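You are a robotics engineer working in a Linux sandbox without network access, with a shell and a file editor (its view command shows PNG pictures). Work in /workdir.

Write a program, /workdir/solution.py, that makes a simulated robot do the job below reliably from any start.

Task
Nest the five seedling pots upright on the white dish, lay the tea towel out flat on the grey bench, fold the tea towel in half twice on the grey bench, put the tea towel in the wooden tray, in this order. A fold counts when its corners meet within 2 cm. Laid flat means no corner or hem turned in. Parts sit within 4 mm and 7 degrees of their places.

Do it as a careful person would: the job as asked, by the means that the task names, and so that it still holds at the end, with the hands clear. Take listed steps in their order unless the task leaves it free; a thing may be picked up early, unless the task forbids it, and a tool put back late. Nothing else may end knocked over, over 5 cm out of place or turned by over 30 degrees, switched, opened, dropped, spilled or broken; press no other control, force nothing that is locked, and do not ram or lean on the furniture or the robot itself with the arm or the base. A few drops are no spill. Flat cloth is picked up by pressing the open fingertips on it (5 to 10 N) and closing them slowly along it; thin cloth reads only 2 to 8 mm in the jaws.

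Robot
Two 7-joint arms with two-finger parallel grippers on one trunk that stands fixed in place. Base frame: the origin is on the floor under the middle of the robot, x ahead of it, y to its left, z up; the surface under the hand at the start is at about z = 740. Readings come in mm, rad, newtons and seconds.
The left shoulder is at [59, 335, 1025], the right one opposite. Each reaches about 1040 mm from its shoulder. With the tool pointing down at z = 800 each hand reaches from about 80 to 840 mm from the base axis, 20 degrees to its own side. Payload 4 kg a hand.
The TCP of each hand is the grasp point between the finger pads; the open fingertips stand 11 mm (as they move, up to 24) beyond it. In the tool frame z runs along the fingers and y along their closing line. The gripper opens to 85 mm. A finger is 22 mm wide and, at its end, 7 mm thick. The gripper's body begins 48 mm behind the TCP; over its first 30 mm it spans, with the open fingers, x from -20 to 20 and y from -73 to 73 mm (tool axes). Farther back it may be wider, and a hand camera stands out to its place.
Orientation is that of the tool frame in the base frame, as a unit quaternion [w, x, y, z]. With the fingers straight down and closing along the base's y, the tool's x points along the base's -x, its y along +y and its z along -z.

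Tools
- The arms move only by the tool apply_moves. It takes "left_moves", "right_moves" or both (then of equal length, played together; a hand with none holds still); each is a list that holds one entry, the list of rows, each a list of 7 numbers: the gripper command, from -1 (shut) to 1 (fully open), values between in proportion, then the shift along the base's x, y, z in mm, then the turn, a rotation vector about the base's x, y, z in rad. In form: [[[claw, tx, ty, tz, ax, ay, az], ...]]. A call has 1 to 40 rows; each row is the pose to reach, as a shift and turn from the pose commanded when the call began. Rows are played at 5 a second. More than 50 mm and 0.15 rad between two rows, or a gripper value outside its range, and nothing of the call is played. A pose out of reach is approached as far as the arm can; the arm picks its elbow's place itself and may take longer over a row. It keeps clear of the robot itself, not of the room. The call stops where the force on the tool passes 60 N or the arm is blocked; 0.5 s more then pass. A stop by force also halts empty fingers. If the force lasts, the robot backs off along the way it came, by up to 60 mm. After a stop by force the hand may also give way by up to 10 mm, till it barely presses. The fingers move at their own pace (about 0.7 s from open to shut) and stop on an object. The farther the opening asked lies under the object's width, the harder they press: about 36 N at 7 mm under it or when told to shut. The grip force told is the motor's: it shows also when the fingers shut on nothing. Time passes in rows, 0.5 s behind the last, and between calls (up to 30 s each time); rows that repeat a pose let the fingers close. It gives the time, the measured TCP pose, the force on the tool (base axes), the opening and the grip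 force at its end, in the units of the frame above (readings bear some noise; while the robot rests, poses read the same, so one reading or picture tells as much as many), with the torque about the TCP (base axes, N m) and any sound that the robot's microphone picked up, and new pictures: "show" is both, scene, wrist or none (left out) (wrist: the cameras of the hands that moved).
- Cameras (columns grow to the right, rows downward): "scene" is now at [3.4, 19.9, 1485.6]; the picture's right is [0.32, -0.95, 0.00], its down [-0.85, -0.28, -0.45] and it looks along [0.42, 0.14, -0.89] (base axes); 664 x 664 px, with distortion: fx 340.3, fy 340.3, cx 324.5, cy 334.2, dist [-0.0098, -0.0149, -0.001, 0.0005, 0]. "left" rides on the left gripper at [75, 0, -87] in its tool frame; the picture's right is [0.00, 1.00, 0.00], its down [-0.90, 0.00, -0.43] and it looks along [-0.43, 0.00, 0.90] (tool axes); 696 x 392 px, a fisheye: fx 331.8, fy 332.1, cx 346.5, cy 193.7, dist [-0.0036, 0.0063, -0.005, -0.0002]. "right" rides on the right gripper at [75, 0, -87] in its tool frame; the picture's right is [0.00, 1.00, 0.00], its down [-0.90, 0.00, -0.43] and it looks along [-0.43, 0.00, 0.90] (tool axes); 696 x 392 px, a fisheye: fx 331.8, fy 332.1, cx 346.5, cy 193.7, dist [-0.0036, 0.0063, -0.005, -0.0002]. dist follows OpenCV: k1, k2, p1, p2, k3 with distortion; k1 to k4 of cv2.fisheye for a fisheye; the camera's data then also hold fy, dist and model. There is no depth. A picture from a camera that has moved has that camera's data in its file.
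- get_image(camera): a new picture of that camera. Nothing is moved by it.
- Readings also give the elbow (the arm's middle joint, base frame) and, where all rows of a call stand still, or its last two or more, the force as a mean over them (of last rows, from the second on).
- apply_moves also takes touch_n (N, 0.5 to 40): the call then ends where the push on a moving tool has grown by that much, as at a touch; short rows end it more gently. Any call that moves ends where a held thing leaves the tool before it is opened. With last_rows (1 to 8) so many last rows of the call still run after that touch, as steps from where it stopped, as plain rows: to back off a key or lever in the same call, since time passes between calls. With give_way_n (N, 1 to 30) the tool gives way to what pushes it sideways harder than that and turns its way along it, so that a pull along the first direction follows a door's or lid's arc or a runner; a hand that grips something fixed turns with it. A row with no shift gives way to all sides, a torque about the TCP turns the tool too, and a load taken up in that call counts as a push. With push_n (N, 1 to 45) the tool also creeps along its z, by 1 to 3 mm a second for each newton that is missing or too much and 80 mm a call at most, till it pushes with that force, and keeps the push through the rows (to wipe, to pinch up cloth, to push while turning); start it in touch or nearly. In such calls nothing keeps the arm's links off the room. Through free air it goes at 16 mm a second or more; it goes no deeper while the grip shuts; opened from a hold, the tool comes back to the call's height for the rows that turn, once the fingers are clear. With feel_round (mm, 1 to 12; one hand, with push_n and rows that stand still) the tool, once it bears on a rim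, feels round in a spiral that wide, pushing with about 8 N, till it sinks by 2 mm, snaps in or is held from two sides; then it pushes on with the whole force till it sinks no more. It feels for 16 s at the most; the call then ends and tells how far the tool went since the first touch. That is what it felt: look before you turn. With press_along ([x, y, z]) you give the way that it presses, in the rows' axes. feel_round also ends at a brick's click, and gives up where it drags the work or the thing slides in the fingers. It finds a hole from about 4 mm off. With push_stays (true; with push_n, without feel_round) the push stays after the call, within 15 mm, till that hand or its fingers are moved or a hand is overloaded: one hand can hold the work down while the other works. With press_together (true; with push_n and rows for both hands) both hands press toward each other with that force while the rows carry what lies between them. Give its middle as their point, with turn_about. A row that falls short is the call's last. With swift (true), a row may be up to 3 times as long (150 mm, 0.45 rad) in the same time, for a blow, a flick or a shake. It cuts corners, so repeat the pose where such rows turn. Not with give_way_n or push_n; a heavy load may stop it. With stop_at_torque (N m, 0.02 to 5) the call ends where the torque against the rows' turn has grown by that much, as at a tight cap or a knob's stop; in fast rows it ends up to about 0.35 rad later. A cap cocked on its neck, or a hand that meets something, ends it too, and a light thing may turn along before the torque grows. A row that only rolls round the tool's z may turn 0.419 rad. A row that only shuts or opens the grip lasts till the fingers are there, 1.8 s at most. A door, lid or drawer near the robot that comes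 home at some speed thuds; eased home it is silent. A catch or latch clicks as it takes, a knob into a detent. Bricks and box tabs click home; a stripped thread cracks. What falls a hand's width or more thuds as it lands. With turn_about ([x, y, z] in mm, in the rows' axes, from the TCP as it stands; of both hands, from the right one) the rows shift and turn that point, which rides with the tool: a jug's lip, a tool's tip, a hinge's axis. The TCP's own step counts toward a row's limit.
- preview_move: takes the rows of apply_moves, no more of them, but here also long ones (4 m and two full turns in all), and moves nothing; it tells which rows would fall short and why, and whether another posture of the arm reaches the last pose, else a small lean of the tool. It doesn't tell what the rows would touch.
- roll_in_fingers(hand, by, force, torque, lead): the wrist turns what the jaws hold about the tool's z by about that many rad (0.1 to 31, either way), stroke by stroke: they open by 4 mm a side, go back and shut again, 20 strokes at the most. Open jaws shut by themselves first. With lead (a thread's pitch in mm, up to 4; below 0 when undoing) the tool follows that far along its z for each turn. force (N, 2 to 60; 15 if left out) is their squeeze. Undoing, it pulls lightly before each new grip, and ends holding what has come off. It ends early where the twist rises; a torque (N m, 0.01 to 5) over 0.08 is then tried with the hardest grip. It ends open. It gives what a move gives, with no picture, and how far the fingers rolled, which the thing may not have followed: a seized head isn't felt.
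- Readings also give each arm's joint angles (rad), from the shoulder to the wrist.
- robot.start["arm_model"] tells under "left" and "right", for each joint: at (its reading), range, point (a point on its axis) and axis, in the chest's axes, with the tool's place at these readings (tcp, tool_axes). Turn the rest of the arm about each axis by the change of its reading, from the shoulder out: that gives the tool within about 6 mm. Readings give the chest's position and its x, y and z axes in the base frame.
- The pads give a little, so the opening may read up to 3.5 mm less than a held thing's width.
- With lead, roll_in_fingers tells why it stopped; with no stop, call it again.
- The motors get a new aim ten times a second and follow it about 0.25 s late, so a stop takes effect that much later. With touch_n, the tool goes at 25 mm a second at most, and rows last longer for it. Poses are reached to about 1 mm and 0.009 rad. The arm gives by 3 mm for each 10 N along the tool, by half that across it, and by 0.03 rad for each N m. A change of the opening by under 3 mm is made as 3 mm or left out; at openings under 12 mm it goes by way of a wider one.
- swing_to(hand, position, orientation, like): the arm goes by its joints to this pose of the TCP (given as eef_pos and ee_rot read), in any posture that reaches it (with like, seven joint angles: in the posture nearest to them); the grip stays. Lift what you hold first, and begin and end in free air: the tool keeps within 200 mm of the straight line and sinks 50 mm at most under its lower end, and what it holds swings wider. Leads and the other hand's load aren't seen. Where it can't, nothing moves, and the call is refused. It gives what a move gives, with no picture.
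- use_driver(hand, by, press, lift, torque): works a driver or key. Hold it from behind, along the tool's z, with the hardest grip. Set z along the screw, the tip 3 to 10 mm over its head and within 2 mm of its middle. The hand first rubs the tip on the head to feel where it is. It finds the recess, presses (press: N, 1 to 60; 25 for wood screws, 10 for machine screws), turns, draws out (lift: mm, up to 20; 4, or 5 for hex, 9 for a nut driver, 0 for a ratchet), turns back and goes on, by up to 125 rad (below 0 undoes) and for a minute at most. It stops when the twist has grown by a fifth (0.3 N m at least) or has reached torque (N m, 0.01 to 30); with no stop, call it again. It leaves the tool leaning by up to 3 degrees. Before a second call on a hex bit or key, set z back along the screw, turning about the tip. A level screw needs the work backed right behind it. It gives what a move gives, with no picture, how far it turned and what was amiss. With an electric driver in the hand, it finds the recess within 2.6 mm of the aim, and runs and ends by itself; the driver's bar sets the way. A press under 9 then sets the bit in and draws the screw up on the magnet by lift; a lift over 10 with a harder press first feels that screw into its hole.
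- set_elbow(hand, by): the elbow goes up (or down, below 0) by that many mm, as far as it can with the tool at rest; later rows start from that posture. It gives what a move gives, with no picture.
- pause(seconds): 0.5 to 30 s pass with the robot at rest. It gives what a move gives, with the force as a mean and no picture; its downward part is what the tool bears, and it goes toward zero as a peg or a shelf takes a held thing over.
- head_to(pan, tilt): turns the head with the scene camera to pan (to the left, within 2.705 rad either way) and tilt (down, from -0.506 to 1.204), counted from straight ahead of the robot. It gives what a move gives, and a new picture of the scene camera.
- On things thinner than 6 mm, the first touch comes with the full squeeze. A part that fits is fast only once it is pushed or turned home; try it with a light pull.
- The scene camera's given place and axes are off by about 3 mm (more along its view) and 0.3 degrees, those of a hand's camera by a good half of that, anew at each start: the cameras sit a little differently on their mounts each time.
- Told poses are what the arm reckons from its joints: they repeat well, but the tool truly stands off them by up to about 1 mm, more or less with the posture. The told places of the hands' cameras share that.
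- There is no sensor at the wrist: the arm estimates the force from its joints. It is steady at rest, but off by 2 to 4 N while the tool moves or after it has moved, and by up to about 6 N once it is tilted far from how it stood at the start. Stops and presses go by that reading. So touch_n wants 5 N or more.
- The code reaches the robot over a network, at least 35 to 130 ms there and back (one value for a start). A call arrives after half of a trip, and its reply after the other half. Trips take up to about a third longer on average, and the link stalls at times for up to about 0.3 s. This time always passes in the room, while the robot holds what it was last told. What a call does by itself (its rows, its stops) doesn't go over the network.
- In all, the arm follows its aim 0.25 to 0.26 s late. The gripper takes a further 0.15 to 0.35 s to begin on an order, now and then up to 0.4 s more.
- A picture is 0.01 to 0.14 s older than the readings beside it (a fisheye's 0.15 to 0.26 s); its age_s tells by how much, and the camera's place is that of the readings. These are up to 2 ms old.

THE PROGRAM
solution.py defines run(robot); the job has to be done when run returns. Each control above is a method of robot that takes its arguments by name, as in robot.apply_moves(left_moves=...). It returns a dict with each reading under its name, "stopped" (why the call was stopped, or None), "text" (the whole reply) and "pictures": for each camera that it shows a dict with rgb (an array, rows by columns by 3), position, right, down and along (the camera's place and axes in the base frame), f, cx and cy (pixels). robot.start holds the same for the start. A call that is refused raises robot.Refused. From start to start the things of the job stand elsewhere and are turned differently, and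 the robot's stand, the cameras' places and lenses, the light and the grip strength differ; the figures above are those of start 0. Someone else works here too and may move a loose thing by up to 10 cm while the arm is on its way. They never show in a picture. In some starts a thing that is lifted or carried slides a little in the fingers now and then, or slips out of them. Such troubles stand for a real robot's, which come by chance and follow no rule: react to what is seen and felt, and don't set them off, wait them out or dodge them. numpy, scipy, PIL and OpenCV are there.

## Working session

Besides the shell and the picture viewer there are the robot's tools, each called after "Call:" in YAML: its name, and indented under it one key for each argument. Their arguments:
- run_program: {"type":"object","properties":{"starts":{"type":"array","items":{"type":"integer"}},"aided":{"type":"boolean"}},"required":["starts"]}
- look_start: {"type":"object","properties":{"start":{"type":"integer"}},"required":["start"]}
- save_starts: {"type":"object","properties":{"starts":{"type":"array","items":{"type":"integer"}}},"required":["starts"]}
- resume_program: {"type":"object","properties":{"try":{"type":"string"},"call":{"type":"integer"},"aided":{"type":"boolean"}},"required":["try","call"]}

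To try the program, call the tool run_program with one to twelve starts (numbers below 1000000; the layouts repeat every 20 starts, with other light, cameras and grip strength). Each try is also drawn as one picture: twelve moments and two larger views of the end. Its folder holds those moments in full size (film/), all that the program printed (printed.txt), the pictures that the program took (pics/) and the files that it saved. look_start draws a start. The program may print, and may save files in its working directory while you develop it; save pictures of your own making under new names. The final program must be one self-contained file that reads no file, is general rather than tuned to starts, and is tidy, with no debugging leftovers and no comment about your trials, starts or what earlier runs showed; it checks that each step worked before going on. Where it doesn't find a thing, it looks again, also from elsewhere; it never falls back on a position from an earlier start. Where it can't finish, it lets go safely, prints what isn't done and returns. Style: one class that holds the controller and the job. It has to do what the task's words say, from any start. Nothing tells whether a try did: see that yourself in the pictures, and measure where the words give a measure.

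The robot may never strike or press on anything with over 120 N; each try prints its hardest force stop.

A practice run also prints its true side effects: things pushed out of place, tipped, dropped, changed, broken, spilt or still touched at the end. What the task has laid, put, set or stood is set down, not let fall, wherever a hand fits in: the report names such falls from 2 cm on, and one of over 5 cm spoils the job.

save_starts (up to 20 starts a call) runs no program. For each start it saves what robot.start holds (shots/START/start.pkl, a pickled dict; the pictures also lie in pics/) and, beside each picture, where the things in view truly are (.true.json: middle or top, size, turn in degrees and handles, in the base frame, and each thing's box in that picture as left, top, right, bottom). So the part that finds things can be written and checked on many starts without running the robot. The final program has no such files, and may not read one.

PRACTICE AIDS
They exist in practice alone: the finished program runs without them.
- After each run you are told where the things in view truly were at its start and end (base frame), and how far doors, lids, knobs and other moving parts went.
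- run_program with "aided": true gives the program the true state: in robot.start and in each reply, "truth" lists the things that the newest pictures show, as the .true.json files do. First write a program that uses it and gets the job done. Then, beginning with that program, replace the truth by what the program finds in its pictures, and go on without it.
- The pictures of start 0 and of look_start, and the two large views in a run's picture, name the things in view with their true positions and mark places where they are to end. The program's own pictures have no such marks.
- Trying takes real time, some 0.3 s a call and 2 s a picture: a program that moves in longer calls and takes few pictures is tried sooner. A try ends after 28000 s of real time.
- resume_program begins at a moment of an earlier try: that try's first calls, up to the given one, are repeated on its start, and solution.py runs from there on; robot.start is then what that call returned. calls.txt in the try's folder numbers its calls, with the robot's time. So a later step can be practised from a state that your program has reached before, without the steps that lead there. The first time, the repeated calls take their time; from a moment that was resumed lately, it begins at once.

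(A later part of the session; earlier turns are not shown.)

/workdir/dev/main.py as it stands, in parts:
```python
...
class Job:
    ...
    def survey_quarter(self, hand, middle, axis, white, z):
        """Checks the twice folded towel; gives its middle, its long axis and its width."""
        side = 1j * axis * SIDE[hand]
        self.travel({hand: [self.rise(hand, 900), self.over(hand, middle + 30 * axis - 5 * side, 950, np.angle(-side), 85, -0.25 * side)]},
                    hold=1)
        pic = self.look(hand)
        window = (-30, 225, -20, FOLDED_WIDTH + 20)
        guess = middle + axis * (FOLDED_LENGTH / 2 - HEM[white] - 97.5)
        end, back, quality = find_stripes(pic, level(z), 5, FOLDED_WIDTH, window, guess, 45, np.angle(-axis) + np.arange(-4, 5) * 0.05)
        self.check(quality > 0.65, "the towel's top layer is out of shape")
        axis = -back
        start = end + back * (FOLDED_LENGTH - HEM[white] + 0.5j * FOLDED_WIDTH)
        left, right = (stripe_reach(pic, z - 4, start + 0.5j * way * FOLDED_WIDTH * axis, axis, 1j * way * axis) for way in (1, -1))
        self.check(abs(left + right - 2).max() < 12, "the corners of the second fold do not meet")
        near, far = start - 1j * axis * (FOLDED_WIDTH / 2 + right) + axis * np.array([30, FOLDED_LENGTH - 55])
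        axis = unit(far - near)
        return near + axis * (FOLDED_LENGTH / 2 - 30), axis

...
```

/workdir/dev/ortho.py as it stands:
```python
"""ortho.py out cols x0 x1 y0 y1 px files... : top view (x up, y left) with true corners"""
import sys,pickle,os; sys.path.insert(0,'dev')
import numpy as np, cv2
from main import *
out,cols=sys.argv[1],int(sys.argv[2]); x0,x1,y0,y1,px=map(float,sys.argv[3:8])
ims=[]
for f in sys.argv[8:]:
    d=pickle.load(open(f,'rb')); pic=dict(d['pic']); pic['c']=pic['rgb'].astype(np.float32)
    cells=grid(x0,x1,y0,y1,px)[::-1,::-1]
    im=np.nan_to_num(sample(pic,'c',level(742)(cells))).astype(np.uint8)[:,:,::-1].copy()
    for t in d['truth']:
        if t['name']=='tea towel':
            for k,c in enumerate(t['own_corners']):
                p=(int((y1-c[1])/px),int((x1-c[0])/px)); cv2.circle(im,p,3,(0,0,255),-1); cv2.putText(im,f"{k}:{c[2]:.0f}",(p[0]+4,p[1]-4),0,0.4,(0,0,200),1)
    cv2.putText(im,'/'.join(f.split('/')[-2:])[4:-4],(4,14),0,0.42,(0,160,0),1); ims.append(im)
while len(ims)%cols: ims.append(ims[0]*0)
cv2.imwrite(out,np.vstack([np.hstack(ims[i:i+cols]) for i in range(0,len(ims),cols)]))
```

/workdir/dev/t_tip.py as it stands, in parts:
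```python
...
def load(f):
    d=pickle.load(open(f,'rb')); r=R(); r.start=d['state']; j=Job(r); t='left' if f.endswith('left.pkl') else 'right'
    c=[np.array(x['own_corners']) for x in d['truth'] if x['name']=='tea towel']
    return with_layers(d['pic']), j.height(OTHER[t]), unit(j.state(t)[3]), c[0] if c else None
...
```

View /tmp/a.png

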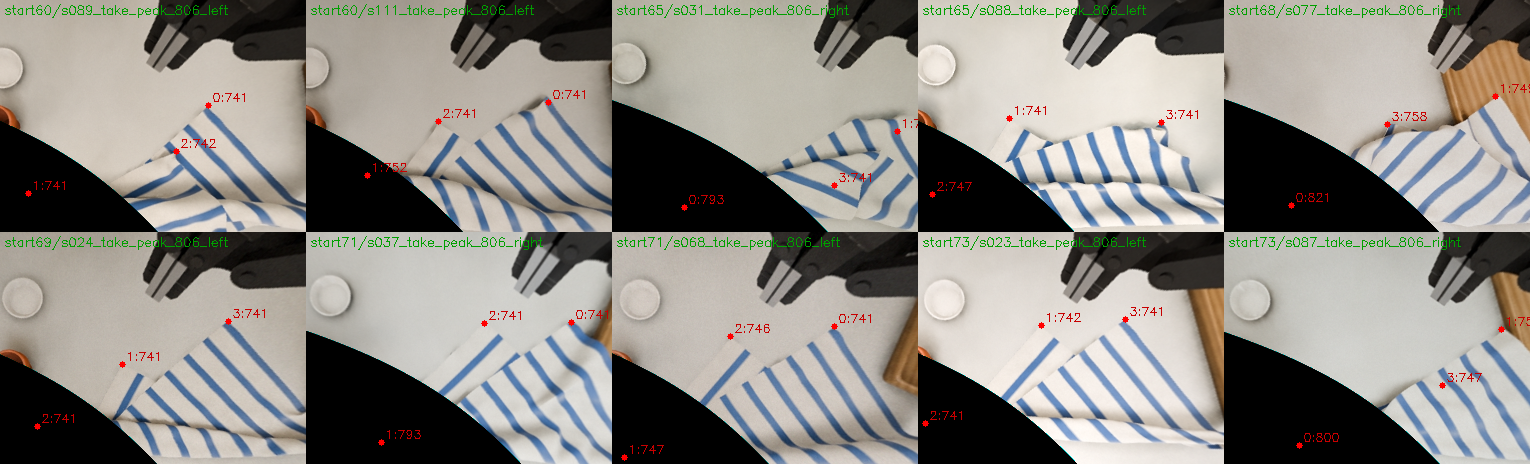

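```bash
cd /workdir; python dev/both.py /tmp/a.png 7 150 800 2.0 'find_hems' runs/022_start6[3459] runs/022_start7[29]; grep -B12 "== let_go.*out of reach" runs/022_start63/log.txt runs/022_start68/log.txt | cut -c17-220;  grep -B4 -A1 "TROUBLE \(take_peak\|hang\|stroke\)" runs/022_start*/log.txt | cut -c17-250
```

```text
14
/log.txt-784s/2585 take_peak_807 | r 413.1+154.3j z741.5 F[0.4, 2.1, 8.8] gap 2.4 gf 35 
/log.txt-== spread() after call 415
/log.txt-786s/2590 hang_820 | l 259.6+360.3j z890.3 F[0.7, 1.0, 1.2] gap 2.4 gf 35 | r 411.1+152.3j z825.7 F[-2.6, 0.9, -0.1] gap 2.4 gf 35 
/log.txt-789s/2606 hang_821 | l 540.1+329.3j z1290.0 F[1.7, 5.5, 0.5] gap 2.4 gf 35 | r 540.3+79.4j z1290.5 F[-2.0, 0.5, 1.9] gap 2.4 gf 34 
/log.txt-792s/2612 hang_823 | l 540.9+356.2j z1289.3 F[1.9, 2.8, 1.3] gap 2.4 gf 35 | r 538.7+51.9j z1289.2 F[-0.6, 3.6, 2.4] gap 2.4 gf 35 STOP stopped in row 8 (left hand): the force on the tool changed
/log.txt-795s/2622 spread_829 | l 729.7+353.3j z1290.4 F[1.2, 7.7, 0.6] gap 2.4 gf 34 | r 731.2+56.3j z1290.0 F[-2.4, -0.3, 2.1] gap 2.4 gf 34 
/log.txt-802s/2650 spread_831 | l 248.4+352.2j z810.1 F[1.0, 1.3, 1.5] gap 2.4 gf 35 | r 249.1+57.8j z810.5 F[-1.7, 0.4, 2.9] gap 2.4 gf 35 
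/log.txt-803s/2654 spread_831 | l 205.3+351.2j z765.2 F[1.0, -0.1, 0.2] gap 2.4 gf 35 | r 204.7+57.6j z765.1 F[-0.7, 3.2, 2.4] gap 2.4 gf 35 
/log.txt-805s/2659 spread_832 | l 204.9+351.1j z764.8 F[0.6, 0.6, 0.9] gap 60.0 gf 0 | r 204.5+58.0j z764.9 F[-1.7, 2.5, 1.9] gap 60.5 gf 0 
/log.txt-807s/2663 spread_833 | l 194.6+351.2j z850.1 F[-0.3, -0.3, 0.2] gap 60.0 gf 0 | r 193.9+57.0j z849.9 F[-1.2, 1.4, 0.1] gap 60.5 gf 0 
/log.txt-== smooth() after call 423
/log.txt-809s/2666 slide_839 | l 295.9+319.1j z801.7 F[0.5, 1.5, 1.5] gap 12.8 gf 0 MISS 60 | r 285.0+87.1j z806.8 F[-0.4, 1.5, 0.3] gap 12.8 gf 0 MISS 71 
/log.txt:== let_go <run_path>.Trouble: a pose is out of reach

/log.txt-287s/1086 survey_half_917 | l 440.9+505.4j z915.2 F[-0.9, 1.2, -0.5] gap 85.2 gf 0 | r 440.3+95.4j z914.7 F[-1.9, 1.3, -0.5] gap 85.2 gf 0 
/log.txt-    s039_survey_half_921_left [[536, 475, 748], [534, 474, 743], [534, 127, 741], [532, 129, 749]] open 0.51
/log.txt-      find_stripes -> (528.7+474.5j, <-178.6, 1.00)
/log.txt-CHECK True the first fold is not in the middle quality 1.00 end 528.7+474.5j first 527.5+471.0j reach ()
/log.txt-    s040_survey_half_921_right [[536, 475, 748], [534, 474, 743], [534, 127, 741], [532, 129, 749]] open 0.51
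/log.txt-      find_stripes -> (526.4+128.9j, <179.3, 0.99)
/log.txt-CHECK True the first fold is not in the middle quality 0.99 end 526.4+128.9j first 527.5+131.0j reach ((1.50, 2.50))
/log.txt-CHECK True the corners of the first fold do not meet quality 0.99 end 526.4+128.9j first 527.5+131.0j reach ((1.50, 2.50), (0.50, 1.50))
/log.txt-RES1 white False (-2.0+2.0j, 2.0+1.0j) top (532.0+129.0j, 536.0+475.0j) pinch off 0.27
/log.txt-== fold_again({'left': np.complex128(506+301.51552502 after call 147
/log.txt-290s/1091 enter_line_943 | r 334.0+81.7j z899.9 F[-1.1, 1.3, -0.6] gap 69.2 gf 0 | l 525.5+301.5j z900.0 F[-0.7, 0.2, 0.4] gap 69.2 gf 0 
/log.txt-293s/1094 fold_again_958 | l 505.6+302.2j z783.5 F[-1.1, 0.0, 1.6] gap 69.2 gf 0 MISS 40 | r 314.2+292.9j z788.4 F[-1.1, 1.0, -0.3] gap 69.2 gf 0 MISS 46 
/log.txt:== let_go <run_path>.Trouble: a pose is out of reach
/log.txt-      find_corner -> (484.9+197.4j, <-128.0, True, True)
/log.txt-183s/683 take_peak_807 | r 452.0+197.5j z747.4 F[-1.6, -0.7, 1.9] gap 45.1 gf 0 
/log.txt-184s/687 bear_down_667 | r 452.3+197.5j z740.7 F[-1.7, -1.1, 2.4] gap 45.1 gf 0 
/log.txt-186s/691 bear_down_667 | r 452.6+197.9j z738.5 F[-1.9, -1.7, 6.1] gap 45.6 gf 1 
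/log.txt:TROUBLE take_peak_807 what the hand held slipped out stopped in row 1 (right hand): the held thing left the tool; the commanded pose is now the measured one
/log.txt-== let_go <run_path>.Trouble: what the hand held slipped out

/log.txt-535s/1771 stow_994 | l 508.6+128.6j z744.6 F[-0.4, 1.4, 1.0] gap 65.9 gf 0 | r 316.3+131.4j z744.9 F[-0.6, 1.4, 1.5] gap 63.2 gf 0 
/log.txt-537s/1777 bear_down_667 | l 508.3+127.9j z737.3 F[1.0, 1.1, 5.6] gap 63.7 gf 1 | r 317.7+132.4j z737.1 F[-1.2, 0.4, 6.6] gap 63.7 gf 2 
/log.txt-538s/1783 bear_down_667 | l 508.2+127.6j z736.4 F[-2.1, 2.0, 14.1] gap 64.3 gf 4 | r 317.7+132.7j z736.5 F[-1.7, -1.0, 13.3] gap 64.0 gf 3 
/log.txt-    s071_stroke_1233_left [[538, 279, 748], [519, 257, 761], [539, 270, 741], [535, 275, 742]] open 0.26
/log.txt:TROUBLE stroke_675 what the hand held slipped out stopped in row 6 (right hand): the held thing left the tool; the commanded pose is now the measured one
/log.txt-== let_go <run_path>.Trouble: what the hand held slipped out

/log.txt-      find_stripes -> (470.4+295.2j, <-126.9, 1.00)
/log.txt-      find_corner -> (474.3+300.4j, <-126.9, False, True)
/log.txt-336s/1304 take_peak_807 | l 440.5+300.2j z747.4 F[-3.0, 1.9, -1.5] gap 45.2 gf 0 
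/log.txt-337s/1306 bear_down_667 | l 441.5+300.4j z739.1 F[-4.6, 2.2, 6.2] gap 45.6 gf 2 
/log.txt:TROUBLE take_peak_807 what the hand held slipped out stopped in row 1 (left hand): the held thing left the tool; the commanded pose is now the measured one
/log.txt-== let_go <run_path>.Trouble: what the hand held slipped out

/log.txt-348s/1244 bear_down_667 | r 427.6+180.6j z738.4 F[0.0, -0.8, 5.0] gap 45.5 gf 1 
/log.txt-350s/1247 bear_down_667 | r 428.0+181.1j z738.1 F[-0.4, -1.7, 8.1] gap 46.0 gf 2 
/log.txt-355s/1262 take_peak_807 | r 428.5+182.0j z740.9 F[-0.3, -2.5, 8.9] gap 6.4 gf 4 
/log.txt-== spread() after call 200
/log.txt:TROUBLE hang_820 what the hand held slipped out stopped in row 3 (right hand): the held thing left the tool; the commanded pose is now the measured one
/log.txt-== let_go <run_path>.Trouble: what the hand held slipped out
```

View /tmp/a.png

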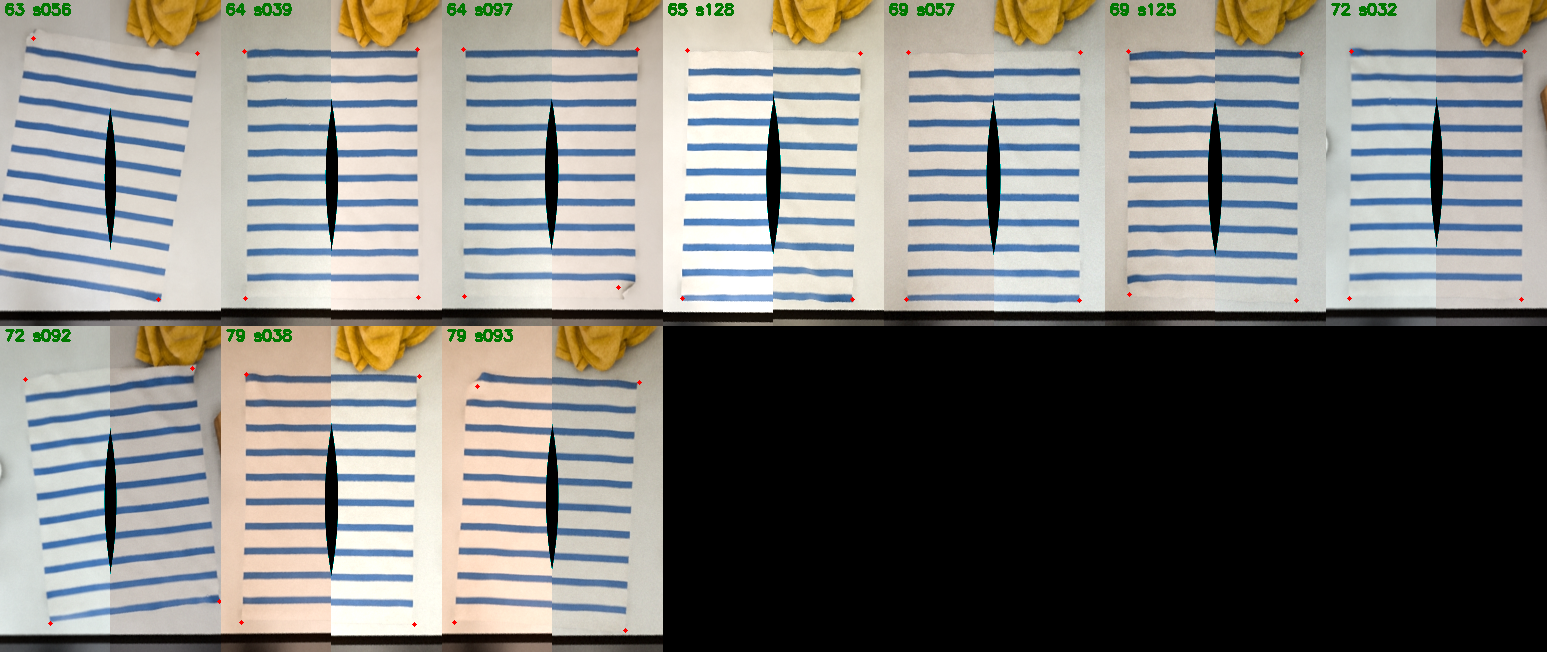

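```bash
cd /workdir; for s in 65 69; do grep -B12 "== let_go.*lie flat" runs/022_start$s/log.txt | grep -E "find_corner|view_sides_.*open" | cut -c1-150; done; grep -A22 "== smooth" runs/022_start72/log.txt | tail -22 | cut -c1-190; python - <<'E'
import pickle,glob
for f in ['runs/022_start68/s040_survey_half_921_right.pkl']+sorted(glob.glob('runs/022_start63/s*'))[-2:]:
    s=pickle.load(open(f,'rb'))['state']; print(f,s['left_joint angles'],s['right_joint angles'],s['left_elbow'],s['right_elbow'])
E
tail -n +148 runs/022_start68/calls.txt | head -4 | cut -c1-300
```

```text
    s128_view_sides_850_left [[202, 8, 748], [693, -8, 741], [699, 338, 741], [204, 349, 741]] open 1.0
    s129_view_sides_850_right [[202, 8, 748], [693, -8, 741], [699, 338, 741], [204, 349, 741]] open 1.0
      find_corner -> (698.2+339.6j, <-178.6, True, True)
      find_corner -> (662.7-5.9j, <178.6, False, True)
      find_corner -> (199.3+350.0j, <0.5, False, True)
      find_corner -> (198.1+9.2j, <-1.0, False, True)
    s125_view_sides_850_left [[697, 347, 744], [211, 346, 741], [199, 12, 741], [694, 2, 743]] open 0.99
    s126_view_sides_850_right [[697, 347, 744], [211, 346, 741], [199, 12, 741], [694, 2, 743]] open 0.99
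      find_corner -> (695.3+346.1j, <-178.7, False, True)
      find_corner -> (695.8+3.1j, <176.4, False, True)
      find_corner -> (200.8+348.3j, <2.4, True, False)
      find_corner -> (195.9+14.1j, <-2.2, True, True)
636s/2229 slide_839 | l 325.2+326.9j z748.5 F[0.2, 0.9, 3.1] gap 0.0 gf 29 | r 326.0+118.9j z748.9 F[-0.7, 0.1, -1.2] gap 0.0 gf 30 
637s/2231 bear_down_667 | l 325.5+327.2j z747.6 F[0.7, 1.6, 4.0] gap 0.0 gf 29 | r 325.9+118.0j z742.7 F[0.0, 0.0, 2.9] gap 0.0 gf 30 
639s/2234 bear_down_667 | l 325.9+327.3j z746.6 F[1.1, 1.0, 3.9] gap 0.0 gf 29 | r 326.1+118.6j z741.7 F[-0.3, -2.4, 5.4] gap 0.0 gf 31 
642s/2243 slide_842 | l 206.3+328.2j z748.0 F[0.4, -0.1, 0.8] gap 0.0 gf 30 | r 207.6+117.5j z741.5 F[1.2, 0.5, 7.0] gap 0.0 gf 30 
643s/2246 slide_844 | l 206.3+328.7j z800.2 F[0.5, 0.1, 0.9] gap 0.0 gf 29 | r 205.3+115.9j z797.9 F[0.3, -0.3, -0.9] gap 0.0 gf 30 
647s/2256 view_sides_849 | l 491.5+358.0j z899.1 F[-1.2, -1.4, 1.4] gap 85.1 gf 0 | r 490.8+88.2j z899.1 F[-0.3, -0.6, 0.9] gap 85.1 gf 0 
    s090_view_sides_850_left [[115, 70, 741], [527, 2, 759], [596, 321, 741], [198, 383, 698]] open 0.82
    s091_view_sides_850_right [[115, 70, 741], [527, 2, 759], [596, 321, 741], [198, 383, 698]] open 0.82
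      find_stripes -> (558.7+332.4j, <168.1, 1.00)
      find_corner -> (600.5+323.6j, <168.1, True, True)
      find_stripes -> (489.9+2.0j, <169.6, 1.00)
      find_corner -> (496.3+0.8j, <169.6, False, True)
651s/2268 slide_839 | l 570.1+266.5j z749.2 F[0.8, 0.6, 2.0] gap 0.0 gf 32 | r 490.6+63.9j z749.2 F[-1.0, -0.3, 2.2] gap 0.0 gf 32 
652s/2271 bear_down_667 | l 570.2+266.6j z745.6 F[0.1, -0.2, 1.6] gap 0.0 gf 32 | r 490.6+65.1j z745.4 F[-2.4, -0.4, 2.6] gap 0.0 gf 32 
653s/2274 bear_down_667 | l 570.1+266.6j z741.7 F[0.3, -0.1, 2.1] gap 0.0 gf 33 | r 490.3+64.9j z742.1 F[-0.8, -1.0, 0.5] gap 0.0 gf 32 
654s/2276 bear_down_667 | l 570.6+266.6j z741.0 F[-0.6, 0.0, 5.9] gap 0.0 gf 33 | r 490.7+65.4j z741.8 F[-0.7, 0.7, 5.1] gap 0.0 gf 32 
659s/2294 slide_842 | l 685.0+331.6j z740.9 F[0.2, 0.3, 5.6] gap 0.0 gf 32 | r 684.3+113.6j z744.2 F[-3.0, -0.6, 5.0] gap 0.0 gf 32 
660s/2299 slide_844 | l 683.7+332.5j z796.1 F[0.3, -1.3, 0.6] gap 0.0 gf 32 | r 684.0+112.6j z797.1 F[2.3, 1.2, 0.2] gap 0.0 gf 32 
== find_hems() after call 353
664s/2302 view_sides_849 | l 449.5+358.0j z960.8 F[-1.1, -0.1, 0.6] gap 85.1 gf 0 | r 448.9+88.2j z960.5 F[1.2, -1.0, 1.3] gap 85.1 gf 0 
    s092_view_sides_850_left [[250, 5, 749], [716, 59, 741], [694, 393, 741], [206, 343, 741]] open 0.98
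    s093_view_sides_850_right [[250, 5, 749], [716, 59, 741], [694, 393, 741], [206, 343, 741]] open 0.98
runs/022_start68/s040_survey_half_921_right.pkl [-0.073, 0.396, 0.501, 1.772, -0.22, 1.033, 2.229] [0.679, 0.731, -0.325, 1.171, 0.227, 1.276, 0.579] [224.0, 348.0, 1412.0] [281.0, -158.7, 1338.8]
runs/022_start63/s106_run_1274_scene.pkl [-0.55, 0.367, -0.017, 1.475, 0.005, 1.304, 1.731] [2.48, -0.086, 2.958, 1.695, 3.07, -1.361, -1.447] [185.9, 412.9, 1417.8] [99.1, -337.1, 1444.0]
148 290.5 s apply_moves
149 293.3 s apply_moves
150 294.4 s pause
151 295.2 s apply_movesTraceback (most recent call last):
  File "<stdin>", line 3, in <module>
_pickle.UnpicklingError: invalid load key, '"'.
```

```bash
cd /workdir; python - <<'E'
import pickle,glob,numpy as np
last=None
for f in sorted(glob.glob('runs/022_start63/s*.pkl'))[-34:]:
    s=pickle.load(open(f,'rb'))['state']; print(f[17:42],np.round(s['left_joint angles'],1),np.round(s['right_joint angles'],1))
for run in sorted(glob.glob('runs/02[012]_*')):
    J=np.array([[s[h+'_joint angles'] for h in('left','right')] for f in sorted(glob.glob(run+'/s*.pkl')) for s in [pickle.load(open(f,'rb'))['state']]])
    if abs(J[:,:,2]).max()>1.5 or abs(J[:,:,4]).max()>2.6: print(run,'j2',abs(J[:,:,2]).max(0),'j4',abs(J[:,:,4]).max(0), 'j5',J[:,:,5].min(0))
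E
tail -22 runs/022_start63/log.txt | head -14 | cut -c1-200; python -c "
import pickle
m=pickle.load(open('shots/0/start.pkl','rb'))['arm_model']
print(m['right'] if not isinstance(m['right'],dict) else {k:(v if k!='joints' else [j['range'] for j in v]) for k,v in m['right'].items()})"
```

```text
s073_grab_heap_703_scene. [-0.9  0.4 -0.5  1.5  0.2  1.3  1.5] [-0.5  0.4  0.1  1.5 -0.   1.3  1.7]
s074_find_tip_723_right.p [ 0.   0.3 -0.1  0.6 -1.2  1.3  0.8] [-0.8  1.1 -0.5  2.  -1.3  1.2  3. ]
s075_find_tip_728_right.p [-0.   0.2 -0.1  0.8 -1.3  1.2  1. ] [-0.8  1.1 -0.5  2.  -1.3  1.2  3. ]
s076_find_tip_728_right.p [-0.   0.2 -0.1  1.  -1.3  1.2  1.1] [-0.8  1.1 -0.5  2.  -1.3  1.2  3. ]
s077_find_tip_728_right.p [-0.   0.1 -0.1  1.2 -1.4  1.2  1.3] [-0.8  1.1 -0.5  2.  -1.3  1.2  3. ]
s078_find_tip_728_right.p [-0.1  0.1 -0.1  1.4 -1.4  1.1  1.4] [-0.8  1.1 -0.5  2.  -1.3  1.2  3. ]
s079_find_tip_728_right.p [-0.1  0.1 -0.1  1.5 -1.5  1.1  1.6] [-0.8  1.1 -0.5  2.  -1.3  1.2  3. ]
s080_find_tip_728_right.p [-0.1  0.1 -0.1  1.6 -1.5  1.1  1.7] [-0.8  1.1 -0.5  2.  -1.3  1.2  3. ]
s081_find_tip_728_right.p [-0.1  0.1 -0.1  1.7 -1.6  1.1  1.8] [-0.8  1.1 -0.5  2.  -1.3  1.2  3. ]
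s082_find_tip_723_left.pk [-0.5  1.  -0.1  2.1 -1.4  1.5  3.1] [ 0.   0.3 -0.1  0.6 -1.2  1.3  0.8]
s083_find_tip_728_left.pk [-0.5  1.  -0.1  2.1 -1.4  1.5  3.1] [-0.   0.2 -0.1  0.8 -1.3  1.2  1. ]
s084_find_tip_728_left.pk [-0.5  1.  -0.1  2.1 -1.4  1.5  3.1] [-0.   0.2 -0.1  1.  -1.3  1.2  1.1]
s085_find_tip_728_left.pk [-0.5  1.  -0.1  2.1 -1.4  1.5  3.1] [-0.1  0.1 -0.1  1.2 -1.4  1.2  1.3]
s086_find_tip_728_left.pk [-0.5  1.  -0.1  2.1 -1.4  1.5  3.1] [-0.1  0.1 -0.1  1.4 -1.4  1.1  1.4]
s087_find_tip_728_left.pk [-0.5  1.  -0.1  2.1 -1.4  1.5  3.1] [-0.1  0.1 -0.1  1.5 -1.5  1.1  1.6]
s088_find_tip_728_left.pk [-0.5  1.  -0.1  2.1 -1.4  1.5  3.1] [-0.1  0.1 -0.1  1.6 -1.6  1.1  1.7]
s089_find_tip_723_left.pk [-0.5  1.1 -0.1  1.7 -1.2  1.6  2.8] [ 0.8  0.  -0.   0.9  0.6  0.8 -0.5]
s090_find_tip_728_left.pk [-0.5  1.1 -0.1  1.7 -1.2  1.6  2.8] [ 0.8 -0.  -0.   1.1  0.7  0.7 -0.6]
s091_find_tip_728_left.pk [-0.5  1.1 -0.1  1.7 -1.2  1.6  2.8] [ 0.8 -0.1 -0.   1.3  0.8  0.6 -0.8]
s092_find_tip_728_left.pk [-0.5  1.1 -0.1  1.7 -1.2  1.6  2.8] [ 0.8 -0.1 -0.1  1.4  1.   0.5 -1. ]
s093_find_tip_728_left.pk [-0.5  1.1 -0.1  1.7 -1.2  1.6  2.8] [ 0.7 -0.1 -0.1  1.6  1.2  0.5 -1.2]
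s094_find_tip_723_right.p [-0.1  0.3 -0.2  0.5 -1.1  1.3  0.8] [-0.4  1.   0.   2.1  1.7 -1.6 -0.1]
s095_find_tip_728_right.p [-0.1  0.2 -0.3  0.8 -1.2  1.2  1. ] [-0.4  1.   0.   2.1  1.7 -1.6 -0.1]
s096_find_tip_728_right.p [-0.2  0.2 -0.3  1.  -1.3  1.2  1.1] [-0.4  1.   0.   2.1  1.7 -1.6 -0.1]
s097_find_tip_728_right.p [-0.2  0.1 -0.3  1.2 -1.3  1.1  1.3] [-0.4  1.   0.   2.1  1.7 -1.6 -0.1]
s098_find_tip_728_right.p [-0.2  0.1 -0.3  1.4 -1.4  1.1  1.4] [-0.4  1.   0.   2.1  1.7 -1.6 -0.1]
s099_take_peak_806_left.p [ 0.3  0.2  0.2  1.9 -0.   1.1 -2.6] [ 1.2  0.5  0.4  2.2  2.8 -0.6 -2.1]
s100_find_tip_723_right.p [-0.1  0.3 -0.2  0.6 -1.1  1.3  0.8] [-0.3  1.   0.2  2.1  1.7 -1.7 -0. ]
s101_find_tip_728_right.p [-0.1  0.2 -0.3  0.8 -1.2  1.2  1. ] [-0.3  1.   0.2  2.1  1.7 -1.7 -0. ]
s102_find_tip_728_right.p [-0.2  0.2 -0.3  1.  -1.3  1.2  1.1] [-0.3  1.   0.2  2.1  1.7 -1.7 -0. ]
s103_find_tip_728_right.p [-0.2  0.1 -0.3  1.2 -1.3  1.1  1.3] [-0.3  1.   0.2  2.1  1.7 -1.7 -0. ]
s104_find_tip_728_right.p [-0.2  0.1 -0.3  1.4 -1.4  1.1  1.4] [-0.3  1.   0.2  2.1  1.7 -1.7 -0. ]
s105_take_peak_806_right. [-0.6  0.4  0.   2.4 -0.5  0.6  2.1] [ 1.2  0.9  0.9  0.8  2.5 -1.6 -1.3]
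s106_run_1274_scene.pkl [-0.6  0.4 -0.   1.5  0.   1.3  1.7] [ 2.5 -0.1  3.   1.7  3.1 -1.4 -1.4]
runs/021_start49 j2 [1.527 1.026] j4 [1.827 1.429] j5 [ 0.243 -0.36 ]
runs/022_start63 j2 [2.143 2.958] j4 [1.848 3.07 ] j5 [ 0.047 -1.73 ]
runs/022_start64 j2 [1.815 1.082] j4 [1.927 1.543] j5 [ 0.243 -0.421]
runs/022_start68 j2 [1.99  0.733] j4 [1.838 1.646] j5 [ 0.204 -0.148]
runs/022_start71 j2 [2.588 0.85 ] j4 [1.688 1.742] j5 [ 0.295 -0.298]
runs/022_start73 j2 [1.674 0.745] j4 [1.834 1.531] j5 [0.52 0.44]
runs/022_start79 j2 [1.934 1.15 ] j4 [1.855 1.66 ] j5 [ 0.307 -0.302]
           ~~~~~~~~~^^^^^^^^^^^^^^^^^
  File "solution.py", line 415, in move
    raise Trouble("a pose is out of reach")
<run_path>.Trouble: a pose is out of reach

During handling of the above exception, another exception occurred:

Traceback (most recent call last):
  File "solution.py", line 1270, in run
    job.work()
    ~~~~~~~~^^
  File "solution.py", line 1066, in work
    self.handle_towel()
    ~~~~~~~~~~~~~~~~~^^
{'at': [0.8683, 0.43494, -0.00698, 1.25803, 0.00279, 1.44915, 2.26701], 'range': [[-3.05433, 3.05433], [-2.19911, 2.19911], [-3.05433, 3.05433], [0.03491, 2.53073], [-3.05433, 3.05433], [-2.04204, 2.04204], [-3.05433, 3.05433]], 'point': [[60.0, -330.0, -128.4], [64.1, -333.5, 0.0], [126.2, -270.0, 190.8], [178.6, -198.2, 381.6], [306.3, -35.3, 356.3], [373.6, 45.5, 343.4], [373.4, 45.5, 175.9]], 'axis': [[0.0, 0.0, 1.0], [-0.7632, 0.6462, 0.0], [-0.2722, -0.3215, -0.9069], [-0.7673, 0.6413, 0.003], [-0.6363, -0.7618, 0.1217], [-0.7675, 0.6411, 0.0002], [0.0004, 0.0003, 1.0]], 'slides': [False, False, False, False, False, False, False], 'tcp': [373.3, 45.5, 33.9], 'tool_axes': [[-1.0, -0.0003, 0.0004], [-0.0003, 1.0, -0.0003], [-0.0004, -0.0003, -1.0]]}
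```

```bash
cd /workdir; cat dev/sheet.py; for s in 69 75 68 60; do grep -E "^HANG|survey_quarter_[0-9]+_left" runs/022_start$s/log.txt | head -5 | cut -c1-150; done; python dev/sheet.py /tmp/a.png 3 0.75 $(for s in 69 60 62 75 68 63; do ls runs/022_start$s/s*_survey_quarter_12*_left.pkl | head -1; done)
```

```text
import sys, glob, cv2, numpy as np, os
# sheet.py out cols scale files...
out, cols, scale = sys.argv[1], int(sys.argv[2]), float(sys.argv[3])
ims = []
for f in sys.argv[4:]:
    if f.endswith('.pkl'):
        import pickle
        im = pickle.load(open(f, 'rb'))['pic']['rgb'][:, :, ::-1].copy()
    else:
        im = cv2.imread(f)
    im = cv2.resize(im, None, fx=scale, fy=scale, interpolation=cv2.INTER_AREA if scale < 1 else cv2.INTER_CUBIC)
    cv2.putText(im, os.path.basename(f)[:-4], (4, 14), 0, 0.5, (0, 0, 255), 1)
    ims.append(im)
rows = []
for i in range(0, len(ims), cols):
    r = ims[i:i + cols]
    h = max(a.shape[0] for a in r)
    rows.append(np.hstack([np.pad(a, ((0, h - a.shape[0]), (0, 0), (0, 0))) for a in r]))
w = max(r.shape[1] for r in rows)
cv2.imwrite(out, np.vstack([np.pad(r, ((0, 0), (0, w - r.shape[1]), (0, 0))) for r in rows]))
HANG [[533, 302, 782], [524, 296, 771], [508, 286, 768], [511, 265, 767]]
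HANG [[534, 410, 778], [524, 406, 766], [508, 396, 763], [517, 368, 759]]
HANG [[535, 279, 745], [526, 288, 742], [502, 283, 742], [502, 273, 741]]
    s069_survey_quarter_1244_left [[500, 283, 742], [500, 273, 741], [534, 280, 746], [525, 288, 742]] open 0.26
    s070_survey_quarter_974_left [[500, 283, 742], [500, 273, 741], [534, 280, 746], [525, 288, 742]] open 0.26
HANG [[537, 306, 784], [519, 295, 771], [533, 280, 767], [530, 272, 770]]
HANG [[537, 410, 778], [518, 404, 764], [533, 387, 759], [533, 374, 762]]
HANG [[540, 276, 751], [525, 287, 744], [536, 285, 742], [537, 276, 741]]
    s044_survey_quarter_1244_left [[540, 277, 751], [525, 287, 744], [536, 285, 742], [537, 276, 741]] open 0.27
    s045_survey_quarter_974_left [[540, 277, 751], [525, 287, 744], [536, 285, 742], [537, 276, 741]] open 0.27
HANG [[539, 367, 789], [528, 356, 774], [535, 343, 772], [533, 332, 772]]
HANG [[539, 475, 786], [527, 465, 767], [535, 451, 763], [532, 437, 763]]
HANG [[541, 334, 754], [532, 350, 745], [538, 349, 745], [538, 345, 741]]
    s117_survey_quarter_1244_left [[538, 349, 745], [538, 345, 741], [541, 334, 754], [532, 350, 745]] open 0.26
    s118_survey_quarter_974_left [[538, 349, 745], [538, 345, 741], [541, 334, 754], [532, 350, 745]] open 0.26
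HANG [[534, 297, 782], [530, 283, 776], [534, 276, 769], [535, 267, 774]]
HANG [[535, 398, 775], [529, 384, 769], [533, 376, 760], [534, 367, 764]]
HANG [[538, 275, 752], [533, 280, 742], [538, 276, 743], [541, 263, 741]]
    s050_survey_quarter_1244_left [[537, 274, 753], [533, 279, 743], [537, 277, 744], [541, 263, 741]] open 0.27
    s051_survey_quarter_974_left [[537, 274, 753], [533, 279, 743], [537, 277, 744], [541, 263, 741]] open 0.27
```

View /tmp/a.png

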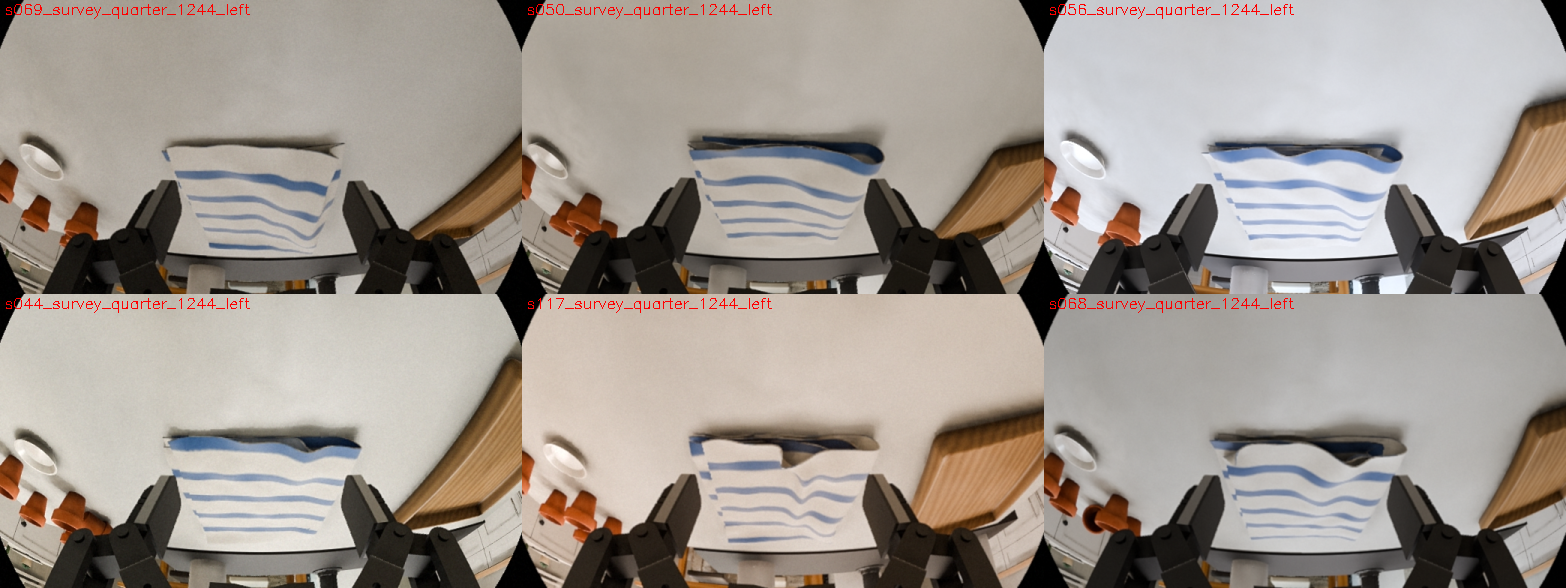

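```bash
cd /workdir; grep -hE "^CHECK.*second fold do|^RES[23]" runs/022_start*/log.txt runs/021_start*/log.txt | sed -E 's/the corners of the second fold do not meet //; s/end [^ ]* //; s/ z \[.*//' | paste - - | cut -c1-190; python dev/ortho.py /tmp/a.png 6 260 570 70 380 1.25 $(for s in 69 60 62 75 68 63 64 71 72 79; do ls runs/022_start$s/s*_survey_quarter_974_left.pkl; done)
```

```text
CHECK True quality 0.99 left (2.50, 6.50) right (2.50, 2.50)	RES2 80 11 spread 17.9 (0.0+0.0j, -4.0+5.0j, 0.0+3.0j, 4.0-11.0j)
CHECK True quality 0.97 left (2.50, 8.50) right (5.50, 1.50)	RES2 80 11 spread 13.6 (0.0+0.0j, -6.0+11.0j, -4.0+6.0j, -2.0-2.0j)
CHECK True quality 0.98 left (-1.50, 8.50) right (8.50, 0.50)	RES3 80 11 spread 18.9 (0.0+0.0j, -12.2+14.4j, -5.2+10.1j, -7.1+10.7j)
CHECK True quality 0.94 left (2.50, 9.50) right (1.50, 2.50)	RES2 68 19 spread 15.6 (0.0+0.0j, -11.0+9.0j, -2.0+5.0j, 0.0-2.0j)
CHECK True quality 0.91 left (1.50, 10.5) right (5.50, -0.50)	RES3 68 19 spread 21.8 (0.0+0.0j, -18.1+12.2j, -2.3+9.2j, -0.7+7.6j)
CHECK True quality 0.97 left (5.50, 6.50) right (0.50, 0.50)	RES2 80 19 spread 29.8 (0.0+0.0j, 19.0+23.0j, 16.0+20.0j, 20.0+16.0j)
CHECK True quality 0.96 left (-0.50, 8.50) right (7.50, -2.50)	RES2 68 11 spread 25.6 (0.0+0.0j, -3.0+6.0j, -8.0+17.0j, 1.0-7.0j)
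CHECK True quality 0.88 left (-0.50, 7.50) right (0.50, -3.50)	RES2 80 11 spread 18.4 (0.0+0.0j, -9.0+16.0j, -3.0+15.0j, -3.0+11.0j)
CHECK True quality 0.94 left (0.50, 7.50) right (3.50, 0.50)	RES2 80 11 spread 34.7 (0.0+0.0j, -9.0+8.0j, -34.0+3.0j, -34.0-7.0j)
CHECK False quality 0.91 left (5.50, 20.5) right (1.50, 2.50)	RES2 68 19 spread 40.3 (0.0+0.0j, -7.0+23.0j, -16.0+22.0j, 0.0-15.0j)
CHECK True quality 0.94 left (2.50, 20.5) right (4.50, -7.50)	RES2 68 11 spread 39.4 (0.0+0.0j, -3.0+9.0j, -23.0+32.0j, -3.0-1.0j)
CHECK True quality 0.99 left (3.50, 9.50) right (3.50, 3.50)	RES2 80 11 spread 18.0 (0.0+0.0j, -15.0+10.0j, -4.0+8.0j, -3.0-1.0j)
CHECK True quality 0.92 left (7.50, 6.50) right (-5.50, 0.50)	RES2 68 19 spread 22.5 (0.0+0.0j, -9.0+4.0j, 11.0+2.0j, 10.0-8.0j)
CHECK True quality 0.99 left (2.50, 7.50) right (2.50, 1.50)	RES2 68 19 spread 13.5 (0.0+0.0j, -9.0+10.0j, -6.0+9.0j, -6.0+9.0j)
CHECK False quality 0.89 left (41.5, 14.5) right (2.50, 0.50)	RES2 35 1.0 spread 139.4 (0.0+0.0j, -112.0+83.0j, -60.0-32.0j, -11.0+0.0j)
CHECK False quality 0.89 left (42.5, 1.50) right (-1.50, -4.50)	RES3 35 1.0 spread 163.1 (0.0+0.0j, -140.2+83.3j, -109.7+73.4j, -26.0+4.9j)
CHECK False quality 0.86 left (25.5, 45.5) right (-2.50, 0.50)	RES2 35 1.0 spread 129.8 (0.0+0.0j, -91.0+68.0j, -110.0-53.0j, 12.0-11.0j)
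CHECK False quality 0.73 left (45.5, 45.5) right (-5.50, 1.50)	RES3 35 1.0 spread 170.4 (0.0+0.0j, -135.0+67.4j, -98.0+64.0j, 11.9-18.9j)
CHECK True quality 0.98 left (2.50, 7.50) right (5.50, 2.50)	RES2 35 1.0 spread 15.1 (0.0+0.0j, -6.0+6.0j, -3.0+4.0j, -4.0-9.0j)
CHECK True quality 0.96 left (-2.50, 4.50) right (4.50, 2.50)	RES3 35 1.0 spread 24.0 (0.0+0.0j, -12.0+20.8j, -0.2+18.4j, -1.7+16.0j)
CHECK True quality 0.99 left (5.50, 6.50) right (2.50, 3.50)	RES2 35 1.0 spread 36.2 (0.0+0.0j, -3.0-2.0j, 0.0+8.0j, -15.0-25.0j)
CHECK False quality 0.89 left (12.5, 11.5) right (-6.50, 4.50)	RES3 35 1.0 spread 26.2 (0.0+0.0j, -11.4+10.7j, 9.4+21.5j, 14.4+6.1j)
CHECK True quality 0.96 left (1.50, 9.50) right (3.50, 0.50)	RES2 15 1.0 spread 13.0 (0.0+0.0j, -8.0+7.0j, -4.0+4.0j, -8.0-6.0j)
CHECK True quality 0.89 left (2.50, 11.5) right (1.50, -3.50)	RES3 15 1.0 spread 23.9 (0.0+0.0j, -17.1+16.7j, -2.4+13.7j, -8.8+12.0j)
CHECK True quality 0.97 left (2.50, 9.50) right (4.50, 1.50)	RES2 35 1.0 spread 31.6 (0.0+0.0j, -30.0-10.0j, -12.0+3.0j, -7.0-9.0j)
CHECK True quality 0.91 left (5.50, 13.5) right (2.50, -3.50)	RES3 35 1.0 spread 25.5 (0.0+0.0j, -19.0+17.0j, -16.0+13.0j, -18.6+14.8j)
```

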